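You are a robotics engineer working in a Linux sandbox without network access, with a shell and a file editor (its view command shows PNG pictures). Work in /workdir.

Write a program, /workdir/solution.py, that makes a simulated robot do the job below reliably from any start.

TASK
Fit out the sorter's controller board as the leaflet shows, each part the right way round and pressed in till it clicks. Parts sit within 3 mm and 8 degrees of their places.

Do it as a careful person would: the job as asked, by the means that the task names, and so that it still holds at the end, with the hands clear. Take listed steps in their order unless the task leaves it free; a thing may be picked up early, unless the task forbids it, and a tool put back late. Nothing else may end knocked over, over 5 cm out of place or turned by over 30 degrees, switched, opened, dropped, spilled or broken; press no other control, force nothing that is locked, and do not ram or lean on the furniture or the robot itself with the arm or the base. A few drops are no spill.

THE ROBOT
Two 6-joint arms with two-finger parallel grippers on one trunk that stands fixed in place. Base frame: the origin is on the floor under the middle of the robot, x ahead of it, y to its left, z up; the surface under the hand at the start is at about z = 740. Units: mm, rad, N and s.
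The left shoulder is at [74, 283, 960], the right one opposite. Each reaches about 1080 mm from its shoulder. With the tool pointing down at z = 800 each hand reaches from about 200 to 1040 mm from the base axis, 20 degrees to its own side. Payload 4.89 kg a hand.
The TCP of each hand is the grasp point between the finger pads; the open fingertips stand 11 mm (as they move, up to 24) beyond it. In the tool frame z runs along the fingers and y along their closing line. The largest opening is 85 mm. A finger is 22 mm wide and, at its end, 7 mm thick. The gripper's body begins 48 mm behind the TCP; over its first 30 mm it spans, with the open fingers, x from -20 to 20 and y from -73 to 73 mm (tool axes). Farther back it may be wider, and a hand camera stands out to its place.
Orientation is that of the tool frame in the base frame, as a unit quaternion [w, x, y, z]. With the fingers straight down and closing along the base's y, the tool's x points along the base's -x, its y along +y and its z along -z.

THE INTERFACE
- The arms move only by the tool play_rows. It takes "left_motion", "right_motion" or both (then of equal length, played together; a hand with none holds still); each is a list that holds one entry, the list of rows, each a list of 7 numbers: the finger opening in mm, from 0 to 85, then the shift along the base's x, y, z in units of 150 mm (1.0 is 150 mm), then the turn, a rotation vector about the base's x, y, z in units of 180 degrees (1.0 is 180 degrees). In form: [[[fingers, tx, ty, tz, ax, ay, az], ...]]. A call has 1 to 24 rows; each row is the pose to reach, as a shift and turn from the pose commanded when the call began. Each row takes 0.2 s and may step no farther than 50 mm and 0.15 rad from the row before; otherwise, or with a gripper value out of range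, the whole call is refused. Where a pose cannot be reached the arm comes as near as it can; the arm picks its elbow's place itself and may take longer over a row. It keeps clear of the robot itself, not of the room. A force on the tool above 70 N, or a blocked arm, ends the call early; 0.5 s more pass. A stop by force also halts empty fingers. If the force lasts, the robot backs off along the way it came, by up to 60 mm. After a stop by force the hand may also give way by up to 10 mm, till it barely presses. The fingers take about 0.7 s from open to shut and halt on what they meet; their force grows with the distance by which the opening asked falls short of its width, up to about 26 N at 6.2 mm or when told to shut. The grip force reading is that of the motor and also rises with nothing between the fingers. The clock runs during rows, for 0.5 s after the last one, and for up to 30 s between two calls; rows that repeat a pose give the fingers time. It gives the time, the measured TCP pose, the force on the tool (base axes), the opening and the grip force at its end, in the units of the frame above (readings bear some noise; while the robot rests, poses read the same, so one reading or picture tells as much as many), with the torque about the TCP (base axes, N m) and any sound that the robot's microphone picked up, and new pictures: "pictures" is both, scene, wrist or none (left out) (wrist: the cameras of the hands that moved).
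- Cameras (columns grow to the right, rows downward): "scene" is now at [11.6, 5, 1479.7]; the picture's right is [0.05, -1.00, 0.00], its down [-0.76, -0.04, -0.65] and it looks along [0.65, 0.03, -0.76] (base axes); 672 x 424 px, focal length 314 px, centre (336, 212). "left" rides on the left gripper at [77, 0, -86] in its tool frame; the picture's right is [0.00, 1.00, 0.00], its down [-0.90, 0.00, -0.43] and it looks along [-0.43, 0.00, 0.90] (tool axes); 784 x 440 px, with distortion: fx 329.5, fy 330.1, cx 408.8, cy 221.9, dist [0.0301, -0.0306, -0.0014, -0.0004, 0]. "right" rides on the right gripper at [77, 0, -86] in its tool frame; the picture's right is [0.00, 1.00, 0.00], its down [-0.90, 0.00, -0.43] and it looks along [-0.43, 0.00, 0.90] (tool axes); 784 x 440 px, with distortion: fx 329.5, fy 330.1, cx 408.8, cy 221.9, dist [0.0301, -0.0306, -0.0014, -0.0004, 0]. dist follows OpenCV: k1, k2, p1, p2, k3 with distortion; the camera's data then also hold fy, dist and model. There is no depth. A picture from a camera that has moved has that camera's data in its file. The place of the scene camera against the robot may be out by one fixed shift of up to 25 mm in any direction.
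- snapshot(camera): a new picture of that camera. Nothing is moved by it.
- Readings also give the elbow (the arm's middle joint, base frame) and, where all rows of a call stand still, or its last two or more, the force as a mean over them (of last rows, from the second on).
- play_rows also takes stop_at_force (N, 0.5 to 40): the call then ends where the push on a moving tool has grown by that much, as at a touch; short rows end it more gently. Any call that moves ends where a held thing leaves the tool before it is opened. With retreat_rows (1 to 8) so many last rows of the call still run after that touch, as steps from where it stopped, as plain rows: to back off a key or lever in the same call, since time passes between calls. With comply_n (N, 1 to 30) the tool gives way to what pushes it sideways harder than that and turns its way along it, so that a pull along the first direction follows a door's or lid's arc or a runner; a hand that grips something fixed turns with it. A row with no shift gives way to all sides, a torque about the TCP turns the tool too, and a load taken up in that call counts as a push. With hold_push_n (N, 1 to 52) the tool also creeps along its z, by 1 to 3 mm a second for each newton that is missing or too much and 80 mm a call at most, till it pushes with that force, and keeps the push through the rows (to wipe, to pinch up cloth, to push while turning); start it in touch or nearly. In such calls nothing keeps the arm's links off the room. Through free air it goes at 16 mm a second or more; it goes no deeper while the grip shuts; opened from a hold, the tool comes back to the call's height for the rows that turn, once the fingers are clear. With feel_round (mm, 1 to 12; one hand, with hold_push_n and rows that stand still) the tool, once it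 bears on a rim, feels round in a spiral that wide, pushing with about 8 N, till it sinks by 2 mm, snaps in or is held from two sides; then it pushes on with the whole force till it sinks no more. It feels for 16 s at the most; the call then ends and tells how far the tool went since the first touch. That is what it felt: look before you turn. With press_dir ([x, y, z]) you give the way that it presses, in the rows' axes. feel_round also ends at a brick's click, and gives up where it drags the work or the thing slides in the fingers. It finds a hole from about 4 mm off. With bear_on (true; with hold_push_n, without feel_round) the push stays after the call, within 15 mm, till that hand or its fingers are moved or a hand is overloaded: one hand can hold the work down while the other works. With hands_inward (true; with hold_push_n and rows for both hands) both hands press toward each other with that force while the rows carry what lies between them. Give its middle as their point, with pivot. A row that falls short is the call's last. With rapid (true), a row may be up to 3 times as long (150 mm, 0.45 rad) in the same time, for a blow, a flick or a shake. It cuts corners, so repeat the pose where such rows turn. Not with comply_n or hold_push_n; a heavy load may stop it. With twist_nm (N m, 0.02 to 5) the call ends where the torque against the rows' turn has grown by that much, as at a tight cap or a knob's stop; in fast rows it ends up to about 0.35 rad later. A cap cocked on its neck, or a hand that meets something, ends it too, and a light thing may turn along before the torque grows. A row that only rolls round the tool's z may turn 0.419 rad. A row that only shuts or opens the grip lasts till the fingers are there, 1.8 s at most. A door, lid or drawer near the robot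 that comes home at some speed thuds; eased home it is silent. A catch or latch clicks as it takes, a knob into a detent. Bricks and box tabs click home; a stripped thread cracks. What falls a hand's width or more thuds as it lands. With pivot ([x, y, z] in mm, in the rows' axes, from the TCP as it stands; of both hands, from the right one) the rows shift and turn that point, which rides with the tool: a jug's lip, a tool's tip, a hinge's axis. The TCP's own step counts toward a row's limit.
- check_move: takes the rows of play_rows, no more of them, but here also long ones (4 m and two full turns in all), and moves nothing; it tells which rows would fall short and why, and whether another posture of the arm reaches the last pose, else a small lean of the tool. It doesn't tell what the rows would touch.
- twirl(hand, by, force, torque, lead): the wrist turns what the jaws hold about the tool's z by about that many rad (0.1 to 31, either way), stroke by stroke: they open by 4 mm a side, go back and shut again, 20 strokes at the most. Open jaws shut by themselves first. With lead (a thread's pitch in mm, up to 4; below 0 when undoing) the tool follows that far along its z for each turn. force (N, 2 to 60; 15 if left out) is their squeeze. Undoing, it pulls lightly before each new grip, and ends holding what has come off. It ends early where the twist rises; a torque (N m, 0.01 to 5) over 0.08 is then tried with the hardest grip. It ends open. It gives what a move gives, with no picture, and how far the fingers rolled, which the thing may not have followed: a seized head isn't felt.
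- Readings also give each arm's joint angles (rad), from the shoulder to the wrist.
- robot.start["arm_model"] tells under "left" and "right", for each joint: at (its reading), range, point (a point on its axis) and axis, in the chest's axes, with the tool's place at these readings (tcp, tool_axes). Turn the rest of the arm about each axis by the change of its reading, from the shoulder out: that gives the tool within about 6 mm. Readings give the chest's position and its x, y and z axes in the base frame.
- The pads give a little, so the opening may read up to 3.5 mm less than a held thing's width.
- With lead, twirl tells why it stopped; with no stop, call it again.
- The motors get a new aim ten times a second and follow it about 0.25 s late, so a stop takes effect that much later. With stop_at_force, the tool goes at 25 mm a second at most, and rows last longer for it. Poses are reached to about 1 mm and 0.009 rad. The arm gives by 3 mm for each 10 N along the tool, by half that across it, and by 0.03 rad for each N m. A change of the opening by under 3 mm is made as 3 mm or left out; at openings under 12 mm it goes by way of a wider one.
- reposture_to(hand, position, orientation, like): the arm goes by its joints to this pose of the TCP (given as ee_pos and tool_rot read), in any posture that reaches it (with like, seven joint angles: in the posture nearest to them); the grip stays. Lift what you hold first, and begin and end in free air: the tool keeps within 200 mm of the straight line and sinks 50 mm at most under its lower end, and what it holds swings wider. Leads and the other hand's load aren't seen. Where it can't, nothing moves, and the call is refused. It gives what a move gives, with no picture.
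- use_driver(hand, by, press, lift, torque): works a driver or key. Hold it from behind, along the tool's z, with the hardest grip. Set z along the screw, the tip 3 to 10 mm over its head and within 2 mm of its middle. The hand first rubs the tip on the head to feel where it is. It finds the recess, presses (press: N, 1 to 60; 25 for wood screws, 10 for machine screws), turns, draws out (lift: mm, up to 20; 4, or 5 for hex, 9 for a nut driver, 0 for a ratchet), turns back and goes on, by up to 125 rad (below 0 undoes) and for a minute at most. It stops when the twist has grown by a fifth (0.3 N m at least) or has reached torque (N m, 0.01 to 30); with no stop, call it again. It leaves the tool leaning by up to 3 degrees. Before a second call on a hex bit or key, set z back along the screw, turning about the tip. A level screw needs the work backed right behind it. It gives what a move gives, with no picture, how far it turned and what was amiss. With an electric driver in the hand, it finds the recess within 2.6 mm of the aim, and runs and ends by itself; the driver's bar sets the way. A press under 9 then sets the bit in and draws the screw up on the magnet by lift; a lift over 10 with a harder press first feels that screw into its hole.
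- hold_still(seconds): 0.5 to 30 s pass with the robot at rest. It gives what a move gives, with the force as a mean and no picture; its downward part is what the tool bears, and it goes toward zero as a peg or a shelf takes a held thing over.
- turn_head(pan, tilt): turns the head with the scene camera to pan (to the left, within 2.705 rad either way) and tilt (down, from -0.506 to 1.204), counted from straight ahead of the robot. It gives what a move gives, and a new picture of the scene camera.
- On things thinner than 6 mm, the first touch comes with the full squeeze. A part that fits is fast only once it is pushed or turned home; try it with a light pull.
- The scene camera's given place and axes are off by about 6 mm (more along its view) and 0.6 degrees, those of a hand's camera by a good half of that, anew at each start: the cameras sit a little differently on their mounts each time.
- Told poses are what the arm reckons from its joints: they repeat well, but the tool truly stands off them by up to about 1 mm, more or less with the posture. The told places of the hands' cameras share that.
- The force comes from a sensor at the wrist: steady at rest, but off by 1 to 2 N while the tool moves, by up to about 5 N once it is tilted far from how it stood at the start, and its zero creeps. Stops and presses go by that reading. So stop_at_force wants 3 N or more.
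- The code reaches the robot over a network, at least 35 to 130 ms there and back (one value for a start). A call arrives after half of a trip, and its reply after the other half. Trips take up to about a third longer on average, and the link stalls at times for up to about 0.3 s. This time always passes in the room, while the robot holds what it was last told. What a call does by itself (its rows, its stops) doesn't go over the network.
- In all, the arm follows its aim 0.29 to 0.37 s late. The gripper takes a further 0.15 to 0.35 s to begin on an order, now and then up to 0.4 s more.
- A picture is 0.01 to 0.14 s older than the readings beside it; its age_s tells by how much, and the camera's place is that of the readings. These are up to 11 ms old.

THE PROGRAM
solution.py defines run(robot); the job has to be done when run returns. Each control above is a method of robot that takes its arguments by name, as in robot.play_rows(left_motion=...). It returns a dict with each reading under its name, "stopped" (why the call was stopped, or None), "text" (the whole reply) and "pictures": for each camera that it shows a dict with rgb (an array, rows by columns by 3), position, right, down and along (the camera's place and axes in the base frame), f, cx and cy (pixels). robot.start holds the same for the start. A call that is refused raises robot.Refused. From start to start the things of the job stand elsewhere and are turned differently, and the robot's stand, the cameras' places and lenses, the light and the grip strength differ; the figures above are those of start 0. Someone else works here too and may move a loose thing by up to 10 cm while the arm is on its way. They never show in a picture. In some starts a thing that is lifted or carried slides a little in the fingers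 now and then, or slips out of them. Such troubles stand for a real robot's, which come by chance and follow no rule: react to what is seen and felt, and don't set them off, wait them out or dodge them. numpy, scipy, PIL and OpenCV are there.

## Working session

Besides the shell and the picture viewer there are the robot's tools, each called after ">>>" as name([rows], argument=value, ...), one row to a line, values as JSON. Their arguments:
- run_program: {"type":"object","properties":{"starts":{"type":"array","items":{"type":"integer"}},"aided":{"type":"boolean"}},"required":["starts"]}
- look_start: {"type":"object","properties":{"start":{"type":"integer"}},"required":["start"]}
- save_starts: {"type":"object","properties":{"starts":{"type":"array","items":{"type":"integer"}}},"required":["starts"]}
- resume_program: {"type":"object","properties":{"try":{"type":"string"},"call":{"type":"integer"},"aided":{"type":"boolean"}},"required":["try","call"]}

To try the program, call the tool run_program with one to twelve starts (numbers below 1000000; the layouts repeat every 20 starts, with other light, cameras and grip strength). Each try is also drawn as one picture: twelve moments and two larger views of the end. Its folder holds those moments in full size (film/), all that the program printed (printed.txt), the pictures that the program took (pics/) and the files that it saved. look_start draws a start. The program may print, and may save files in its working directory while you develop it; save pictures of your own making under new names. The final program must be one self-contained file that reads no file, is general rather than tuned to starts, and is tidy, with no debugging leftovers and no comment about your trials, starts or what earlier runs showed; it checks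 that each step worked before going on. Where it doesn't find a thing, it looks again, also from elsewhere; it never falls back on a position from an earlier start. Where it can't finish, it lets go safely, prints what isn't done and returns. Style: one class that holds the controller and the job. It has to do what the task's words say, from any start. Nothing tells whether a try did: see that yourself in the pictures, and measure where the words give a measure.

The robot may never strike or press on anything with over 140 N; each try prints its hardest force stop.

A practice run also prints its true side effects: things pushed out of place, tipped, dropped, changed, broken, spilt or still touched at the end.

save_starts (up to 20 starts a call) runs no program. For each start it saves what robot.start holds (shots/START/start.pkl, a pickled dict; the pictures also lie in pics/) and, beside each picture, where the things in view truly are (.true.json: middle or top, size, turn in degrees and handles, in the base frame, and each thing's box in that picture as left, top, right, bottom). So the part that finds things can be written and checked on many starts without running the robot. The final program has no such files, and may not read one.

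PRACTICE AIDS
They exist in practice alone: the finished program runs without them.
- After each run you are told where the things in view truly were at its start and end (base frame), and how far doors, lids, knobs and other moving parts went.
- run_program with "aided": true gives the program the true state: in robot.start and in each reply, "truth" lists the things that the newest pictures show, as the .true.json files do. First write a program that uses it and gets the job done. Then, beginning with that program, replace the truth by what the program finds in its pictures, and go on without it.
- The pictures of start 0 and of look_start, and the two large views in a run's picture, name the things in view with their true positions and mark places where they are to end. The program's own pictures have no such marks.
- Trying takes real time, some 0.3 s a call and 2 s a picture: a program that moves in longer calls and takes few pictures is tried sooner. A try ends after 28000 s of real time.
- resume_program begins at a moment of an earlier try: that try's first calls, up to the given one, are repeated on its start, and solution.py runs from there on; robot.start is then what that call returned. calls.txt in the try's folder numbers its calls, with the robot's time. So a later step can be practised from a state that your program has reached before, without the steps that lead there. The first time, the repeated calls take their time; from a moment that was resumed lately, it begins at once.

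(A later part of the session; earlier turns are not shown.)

View /workdir/pics/a.png

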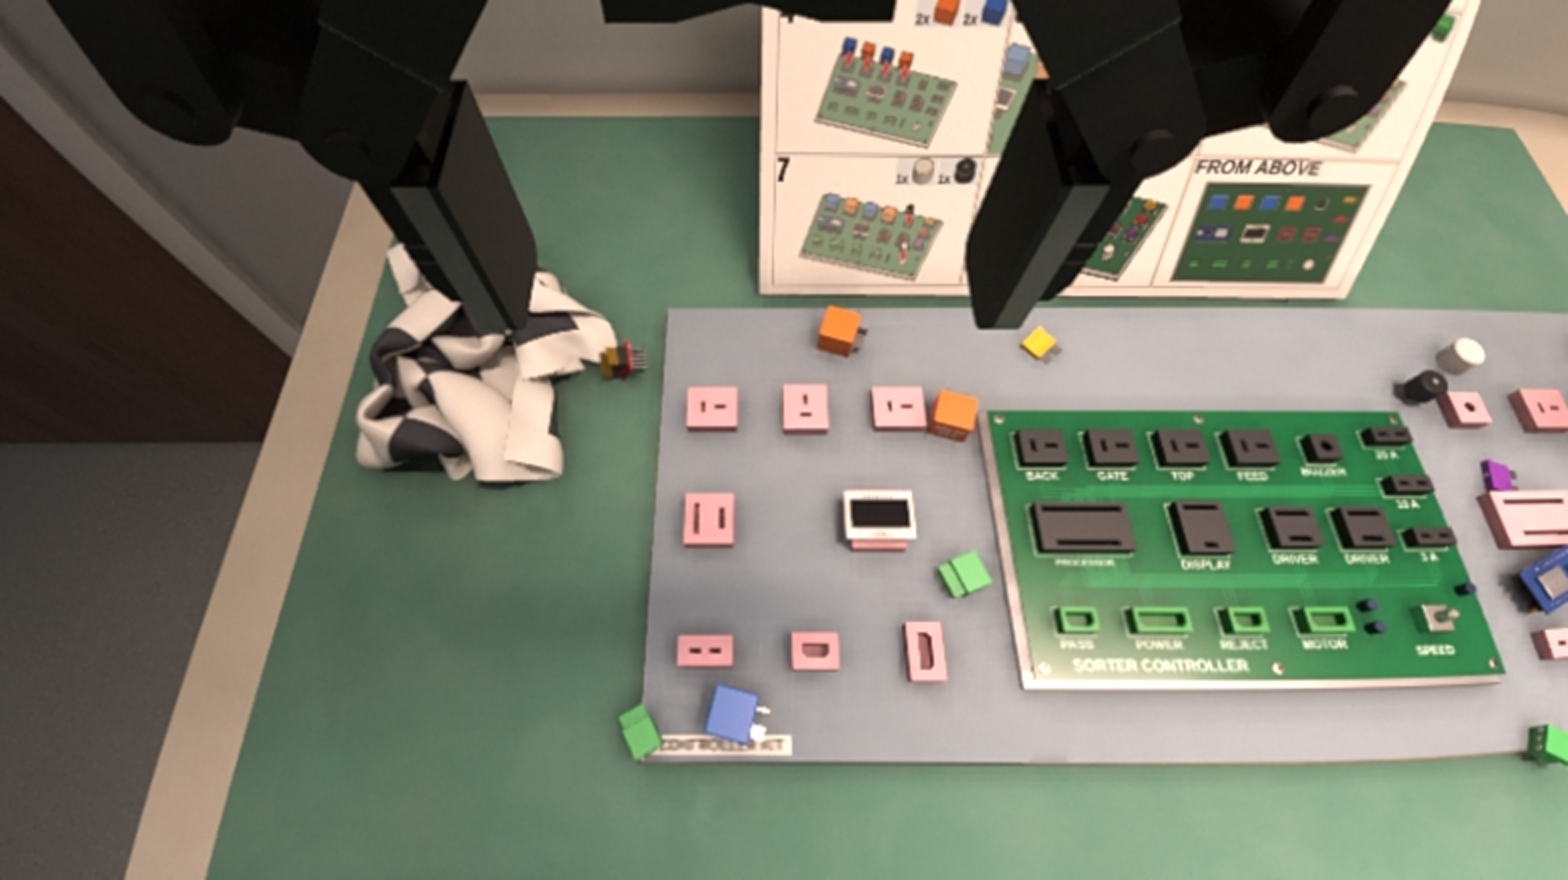

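```bash
cd /workdir; python -c "
import cv2,numpy as np
for k in range(2):
  ims=[]
  for s in range(10*k,10*k+10):
    a=cv2.imread(f'shots/{s}/pics/000_scene.png')[50:290,130:560]
    a=cv2.resize(a,None,fx=1.8,fy=1.8,interpolation=cv2.INTER_CUBIC)
    cv2.putText(a,str(s),(10,30),0,1,(0,255,255),2)
    ims.append(a)
  cv2.imwrite(f'pics/m{k}.png',np.vstack([np.hstack(ims[i:i+2]) for i in range(0,10,2)]))
"
```

```text
(no output)
```

View /workdir/pics/m0.png

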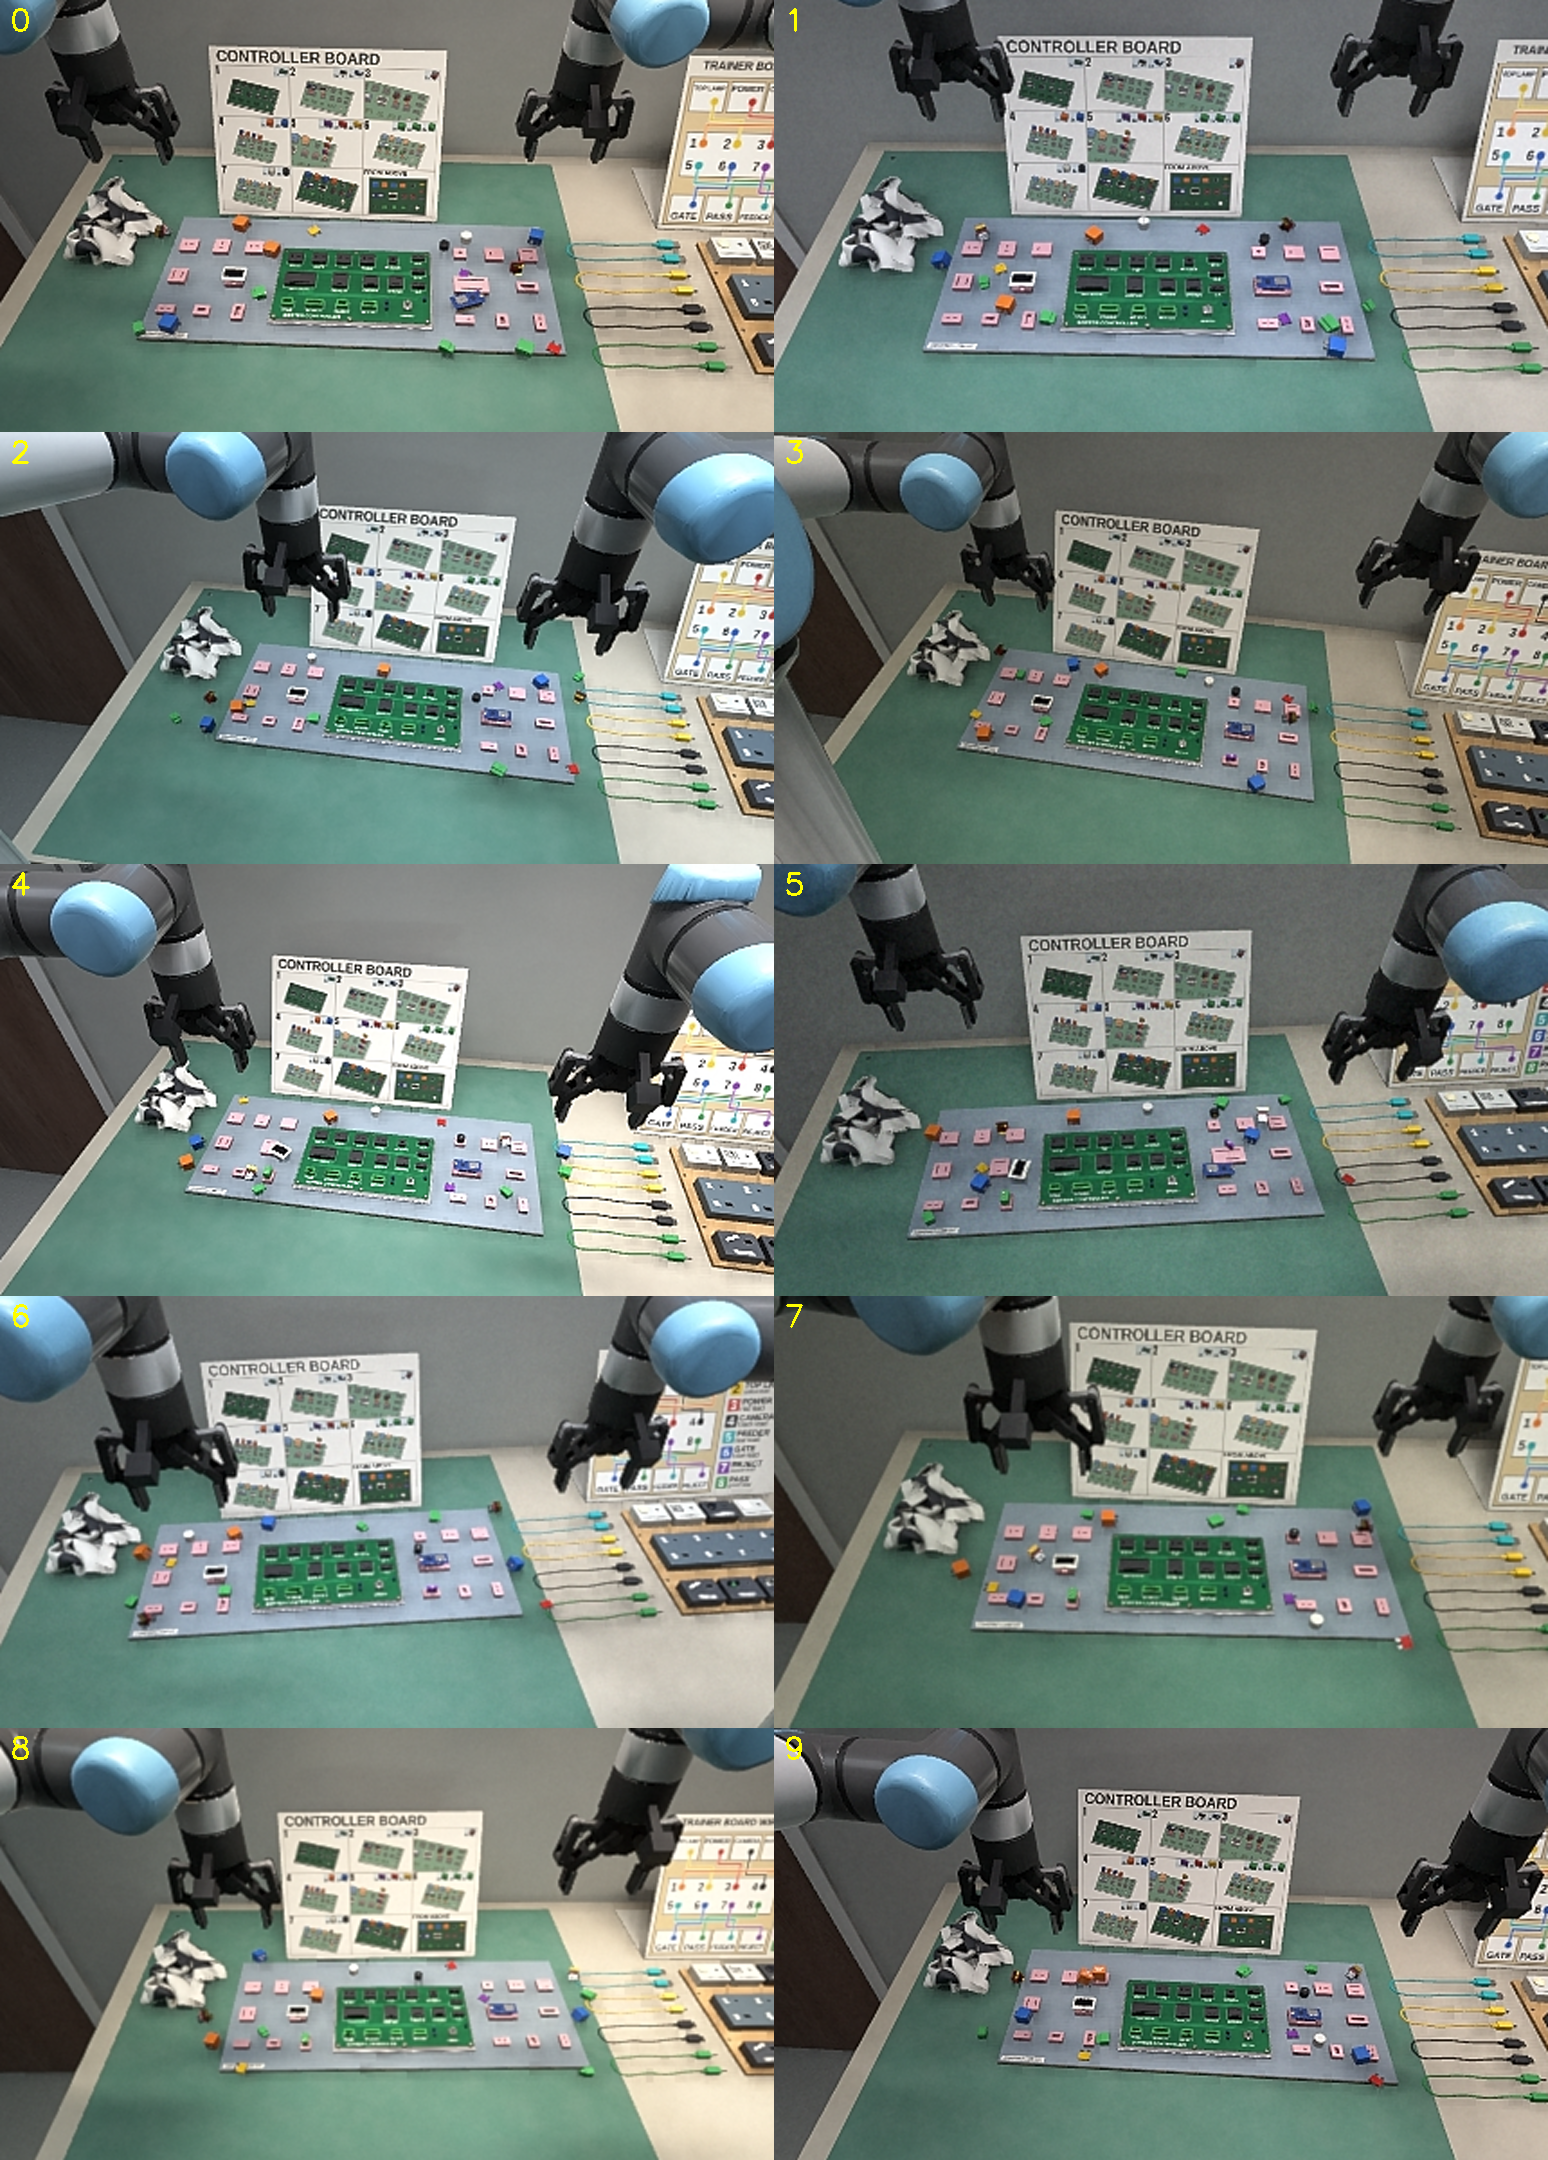

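View /workdir/pics/m1.png

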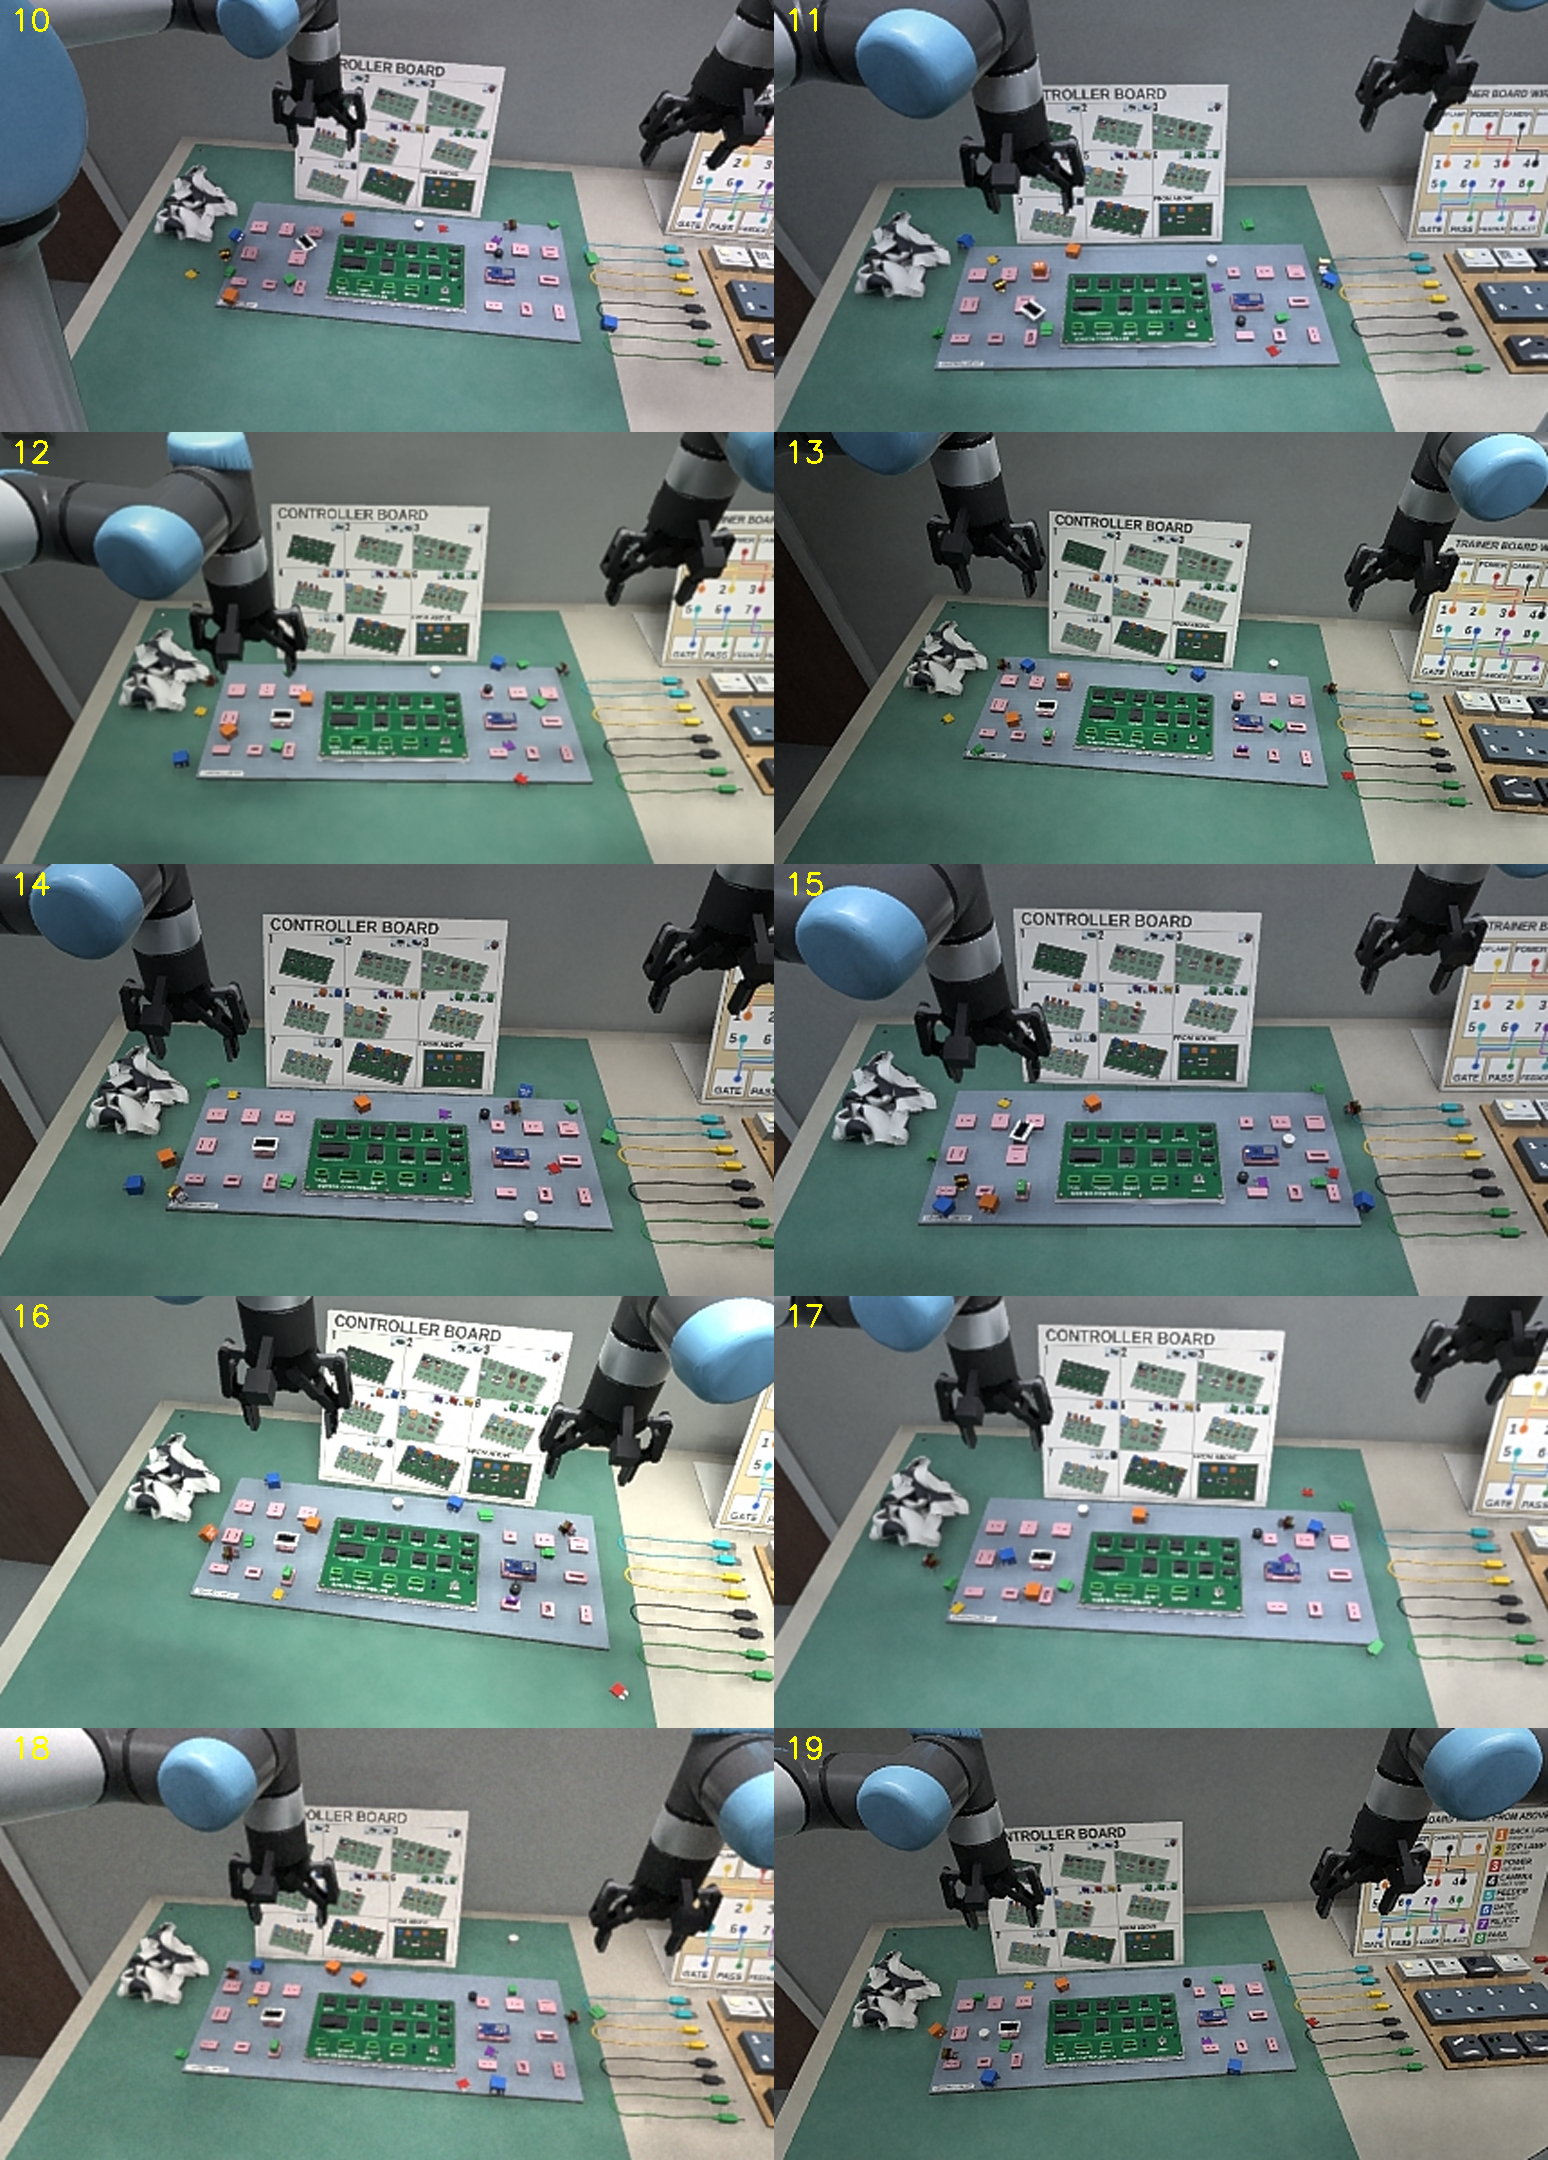

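```bash
cd /workdir; mkdir -p dev; cat > dev/base.py <<'E'
import numpy as np, cv2, pickle, os, time
from scipy.spatial.transform import Rotation as Rot
def Rx(a): return Rot.from_rotvec([a,0,0]).as_matrix()
def Ry(a): return Rot.from_rotvec([0,a,0]).as_matrix()
def Rz(a): return Rot.from_rotvec([0,0,a]).as_matrix()
DOWN=np.diag([-1.,1,-1])
class Ex:
    def __init__(s,robot):
        s.r=robot; s.last=robot.start; s.n=0
        s.cmd={h:s.pose(h) for h in('left','right')}
        s.grip={h:min(85.,s.last[h+'_width']) for h in('left','right')}
        s.log=[]
    def pose(s,h):
        q=s.last[h+'_tool_rot']
        return np.array(s.last[h+'_ee_pos'],float),Rot.from_quat([q[1],q[2],q[3],q[0]]).as_matrix()
    def move(s,h,p,R=None,g=None,step=45,rstep=0.14,hold=0,**kw):
        p0,R0=s.cmd[h]
        if R is None: R=R0
        if g is None: g=s.grip[h]
        p=np.array(p,float)
        rv=Rot.from_matrix(R@R0.T).as_rotvec()
        n=max(1,int(np.ceil(max(np.linalg.norm(p-p0)/step,np.linalg.norm(rv)/rstep))))
        fr=[(i+1)/n for i in range(n)]+[1.]*hold
        f0=0
        while fr:
            ch,fr=fr[:24],fr[24:]
            rows=[[float(g)]+list((p-p0)*(f-f0)/150)+list(rv*(f-f0)/np.pi) for f in ch]
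            s.last=s.r.play_rows(**{h+'_motion':[rows]},**kw); f0=ch[-1]
            if s.last['stopped']: print('STOP',s.last['stopped']); break
        s.grip[h]=g
        s.cmd[h]=(p,R) if not s.last['stopped'] else s.pose(h)
        return s.last
    def snap(s,h,tag=''):
        r=s.r.snapshot(camera=h)
        pic=r['pictures'][h]
        s.log.append(dict(h=h,tag=tag,pic=pic,pose=s.pose(h) if h!='scene' else None,read={k:v for k,v in s.last.items() if k not in('pictures','text')},truth=r.get('truth')))
        return pic
    def save(s,name='log.pkl'):
        pickle.dump(s.log,open(name,'wb'))
CAM=np.array([77.,0,-86]); TILT=np.arcsin(0.431)
def look(target,dist,yaw=0,pitch=0):
    """camera axis pitched from vertical toward +x(yaw)"""
    R=Rz(yaw)@Ry(-(pitch-TILT))@DOWN
    along=R@np.array([-np.sin(TILT),0,np.cos(TILT)])
    c=np.array(target)-dist*along
    return c-R@CAM,R
E
cat > dev/ex1.py <<'E'
def run(robot):
    print(os.getcwd(),os.listdir('.'),os.path.exists('/workdir/dev/base.py'),os.cpu_count())
    e=Ex(robot)
    d=np.radians
    e.move('right',[600,-400,1000])
    for tgt,dist in [([870,130,880],330)]+[([x,y,z],190) for x,z in((890,940),(860,870),(830,800)) for y in (240,130,20)]:
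        p,R=look(tgt,dist,0,d(62))
        e.move('left',p,R,hold=2)
        print(p,e.last['left_ee_pos'],e.last['left_ft_force'])
        e.snap('left')
    print(e.last['text'])
    e.move('left',[600,100,950],DOWN)
    for x in (700,640,590):
        for y in (160,80,0,-50):
            p,R=look([x,y,760],130,0,d(10))
            e.move('left',p,R,hold=2)
            e.snap('left')
    r=robot.snapshot(camera='scene'); print(r.keys(),r['text'])
    e.save()
E
cat dev/base.py dev/ex1.py > solution.py
```

```text
(no output)
```

>>> run_program(starts=[0], aided=true)

```text
start 0: the program ran to its end; ended at 44 s after 47 calls; force stops 0; side effects: none; picture: runs/003_start0/film.png
truly, at the start (base frame, mm): blue relay middle [547.0, 346.0, 758.0], turned 166.0 degrees; orange relay middle [786.0, 277.0, 758.0], turned 162.0 degrees; blue relay middle [772.0, -264.0, 758.0], turned 72.0 degrees; orange relay middle [726.0, 211.0, 758.0], turned -107.0 degrees; yellow fuse middle [780.0, 142.0, 750.0], turned 133.0 degrees; red fuse middle [535.0, -262.0, 750.0], turned -121.0 degrees; purple fuse middle [683.0, -133.0, 750.0], turned 165.0 degrees; red driver board middle [768.0, 426.0, 752.0], turned -169.0 degrees; red driver board middle [697.0, -221.0, 758.0], turned 95.0 degrees; processor board middle [617.0, -131.0, 757.0], turned 110.0 degrees; display board middle [655.0, 265.0, 759.0], turned -90.0 degrees; short terminal plug middle [540.0, 398.0, 754.0], turned -60.0 degrees; long terminal plug middle [530.0, -216.0, 754.0], turned -116.0 degrees; short terminal plug middle [525.0, -94.0, 754.0], turned 152.0 degrees; medium terminal plug middle [621.0, 218.0, 754.0], turned 22.0 degrees; black buzzer middle [743.0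, -97.0, 758.0], turned 5.0 degrees
truly, at the end (base frame, mm): blue relay middle [772.0, -264.0, 758.0], turned 72.0 degrees; yellow fuse middle [780.0, 142.0, 750.0], turned 133.0 degrees; red fuse middle [535.0, -262.0, 750.0], turned -121.0 degrees; purple fuse middle [683.0, -133.0, 750.0], turned 165.0 degrees; red driver board middle [697.0, -221.0, 758.0], turned 95.0 degrees; processor board middle [617.0, -131.0, 757.0], turned 110.0 degrees; long terminal plug middle [530.0, -216.0, 754.0], turned -116.0 degrees; short terminal plug middle [525.0, -94.0, 754.0], turned 152.0 degrees; black buzzer middle [743.0, -97.0, 758.0], turned 5.0 degrees; white knob middle [769.0, -138.0, 756.0], turned 172.0 degrees; controller board middle [645.0, 60.0, 764.0], turned -90.0 degrees; controller kit board middle [670.0, 60.0, 749.0], turned -90.0 degrees; black lead middle [607.0, -398.0, 743.0]; green lead middle [531.0, -398.0, 743.0]; yellow lead middle [683.0, -399.0, 743.0]; black plug middle [589.0, -500.0, 746.0], turned 180.0 degrees
/workdir/runs/003_start0 ['.link', 'solution.py', 'printed.txt', 'pics'] True 2
[ 691.66637672  130.         1011.53403908] [691.2, 129.7, 1010.9] [0.1, 0.4, -0.6]
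[ 835.27903972  240.         1005.80802029] [835.0, 240.3, 1005.6] [0.2, -0.1, -0.9]
[ 835.27903972  130.         1005.80802029] [835.6, 130.1, 1005.5] [0.4, 0.2, -0.9]
[ 835.27903972   20.         1005.80802029] [834.8, 19.9, 1005.9] [0.7, 0.6, -0.6]
[805.27903972 240.         935.80802029] [805.2, 240.1, 935.9] [0.6, 0.5, -1.2]
[805.27903972 130.         935.80802029] [804.9, 130.7, 935.7] [0.5, 0.2, -1.0]
[805.27903972  20.         935.80802029] [804.8, 20.2, 935.5] [0.4, 0.8, -0.8]
[775.27903972 240.         865.80802029] [775.0, 240.1, 865.9] [0.1, 0.1, -0.5]
[775.27903972 130.         865.80802029] [774.7, 129.7, 865.8] [0.8, 0.6, -1.1]
[775.27903972  20.         865.80802029] [775.1, 19.9, 865.5] [0.5, 0.2, -0.8]
clock: 21.4
left_ee_pos: [775.1, 19.9, 865.5]
left_tool_rot: [0.313, -0.001, 0.95, 0.0]
left_ft_force: [0.5, 0.2, -0.8]
left_mean force: [0.53, -0.04, -0.65]
left_torque: [0.0, -0.02, -0.03]
left_width: 85.2
left_grip_force: 0.1
left_joint angles: [0.417, 0.794, 0.0, 1.484, 2.871, 1.813, 0.344]
left_elbow: [334.0, 291.0, 1257.9]
right_ee_pos: [600.2, -399.4, 1000.5]
right_tool_rot: [0.0, 0.0, 1.0, 0.0]
right_ft_force: [1.0, -0.4, 0.6]
right_mean force: [0.38, -0.18, 0.47]
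right_torque: [0.04, 0.14, 0.0]
right_width: 85.2
right_grip_force: 0.0
right_joint angles: [-0.213, 0.134, 0.0, 1.798, 1.934, 1.571, -0.213]
right_elbow: [117.1, -425.0, 1380.8]
left joints allow a turn about the tool's z of: [3.316, -2.618]
chest position: [0.1, -0.1, 960.0]
chest axes: [[1.0, 0.0, 0.0], [0.0, 1.0, 0.0], [0.0, 0.0, 1.0]]
head pan, tilt: [0.051, 0.86]
dict_keys(['stopped', 'text', 'taken', 'truth', 'pictures']) taken
```

```bash
cd /workdir; ls runs/003_start0 runs/003_start0/pics | head -80; cat runs/003_start0/calls.txt | head -8; cat > dev/mont.py <<'E'
import cv2,numpy as np,pickle,sys
def mont(ims,cols,out,scale=1.0):
    ims=[cv2.resize(i,None,fx=scale,fy=scale,interpolation=cv2.INTER_CUBIC) if scale!=1 else i for i in ims]
    H=max(i.shape[0] for i in ims);W=max(i.shape[1] for i in ims)
    ims=[cv2.copyMakeBorder(i,0,H-i.shape[0],0,W-i.shape[1],0) for i in ims]
    while len(ims)%cols: ims.append(np.zeros_like(ims[0]))
    cv2.imwrite(out,np.vstack([np.hstack(ims[i:i+cols]) for i in range(0,len(ims),cols)])[...,::-1])
E
cd dev; python -c "
from mont import *
L=pickle.load(open('../runs/003_start0/log.pkl','rb'))
ims=[np.ascontiguousarray(l['pic']['rgb'][::-1,::-1]) for l in L]
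mont(ims[:10],2,'../pics/a.png')
mont(ims[10:],2,'../pics/b.png')
print(L[12]['truth'])
"
```

```text
runs/003_start0:
calls.txt
film
film.png
log.pkl
pics
printed.txt
solution.py

runs/003_start0/pics:
000_left.json
000_left.png
000_right.json
000_right.png
000_scene.json
000_scene.png
003_left.json
003_left.png
006_left.json
006_left.png
008_left.json
008_left.png
010_left.json
010_left.png
013_left.json
013_left.png
015_left.json
015_left.png
017_left.json
017_left.png
020_left.json
020_left.png
022_left.json
022_left.png
024_left.json
024_left.png
028_left.json
028_left.png
030_left.json
030_left.png
033_left.json
033_left.png
035_left.json
035_left.png
037_left.json
037_left.png
040_left.json
040_left.png
042_left.json
042_left.png
044_left.json
044_left.png
047_left.json
047_left.png
049_left.json
049_left.png
051_left.json
051_left.png
053_left.json
053_left.png
054_scene.json
054_scene.png
1 1.7 s play_rows
2 4.0 s play_rows
3 4.1 s snapshot
4 6.2 s play_rows
5 6.2 s snapshot
6 7.9 s play_rows
7 8.0 s snapshot
8 9.7 s play_rows
[{'name': 'blue relay', 'centre': [547.0, 346.0, 758.0], 'size': [24.0, 20.0, 30.0], 'yaw': 166.0, 'tilt': 90, 'foot_top_z': [748.0, 768.0]}, {'name': 'orange relay', 'centre': [786.0, 277.0, 758.0], 'size': [24.0, 20.0, 30.0], 'yaw': 162.0, 'tilt': 90, 'foot_top_z': [748.0, 768.0]}, {'name': 'blue relay', 'centre': [772.0, -264.0, 758.0], 'size': [24.0, 20.0, 30.0], 'yaw': 72.0, 'tilt': 90, 'foot_top_z': [748.0, 768.0]}, {'name': 'orange relay', 'centre': [726.0, 211.0, 758.0], 'size': [24.0, 20.0, 30.0], 'yaw': -107.0, 'tilt': 90, 'foot_top_z': [748.0, 768.0]}, {'name': 'yellow fuse', 'centre': [780.0, 142.0, 750.0], 'size': [20.0, 6.0, 22.0], 'yaw': 133.0, 'tilt': 86, 'foot_top_z': [747.0, 754.0]}, {'name': 'red fuse', 'centre': [535.0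, -262.0, 750.0], 'size': [20.0, 6.0, 22.0], 'yaw': -121.0, 'tilt': 86, 'foot_top_z': [747.0, 754.0]}, {'name': 'purple fuse', 'centre': [683.0, -133.0, 750.0], 'size': [20.0, 6.0, 22.0], 'yaw': 165.0, 'tilt': 86, 'foot_top_z': [747.0, 754.0]}, {'name': 'red driver board', 'centre': [768.0, 426.0, 752.0], 'size': [22.0, 20.0, 28.0], 'yaw': -169.0, 'tilt': 115, 'foot_top_z': [735.0, 768.0]}, {'name': 'red driver board', 'centre': [697.0, -221.0, 758.0], 'size': [22.0, 20.0, 28.0], 'yaw': 95.0, 'tilt': 112, 'foot_top_z': [743.0, 772.0]}, {'name': 'processor board', 'centre': [617.0, -131.0, 757.0], 'size': [54.0, 26.0, 19.0], 'yaw': 110.0, 'tilt': 0, 'foot_top_z': [748.0, 767.0]}, {'name': 'display board', 'centre': [655.0, 265.0, 759.0], 'size': [40.0, 29.0, 18.0], 'yaw': -90.0, 'tilt': 0, 'foot_top_z': [749.0, 768.0]}, {'name': 'short terminal plug', 'centre': [540.0, 398.0, 754.0], 'size': [15.0, 13.0, 23.0], 'yaw': -60.0, 'tilt': 90, 'foot_top_z': [748.0, 761.0]}, {'name': 'long terminal plug', 'centre': [530.0, -216.0, 754.0], 'size': [25.0, 13.0, 23.0], 'yaw': -116.0, 'tilt': 90, 'foot_top_z': [748.0, 761.0]}, {'name': 'short terminal plug', 'centre': [525.0, -94.0, 754.0], 'size': [15.0, 13.0, 23.0], 'yaw': 152.0, 'tilt': 90, 'foot_top_z': [748.0, 761.0]}, {'name': 'medium terminal plug', 'centre': [621.0, 218.0, 754.0], 'size': [20.0, 13.0, 23.0], 'yaw': 22.0, 'tilt': 90, 'foot_top_z': [748.0, 761.0]}, {'name': 'black buzzer', 'centre': [743.0, -97.0, 758.0], 'size': [18.0, 18.0, 20.0], 'yaw': 5.0, 'tilt': 0, 'foot_top_z': [748.0, 768.0]}]
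```

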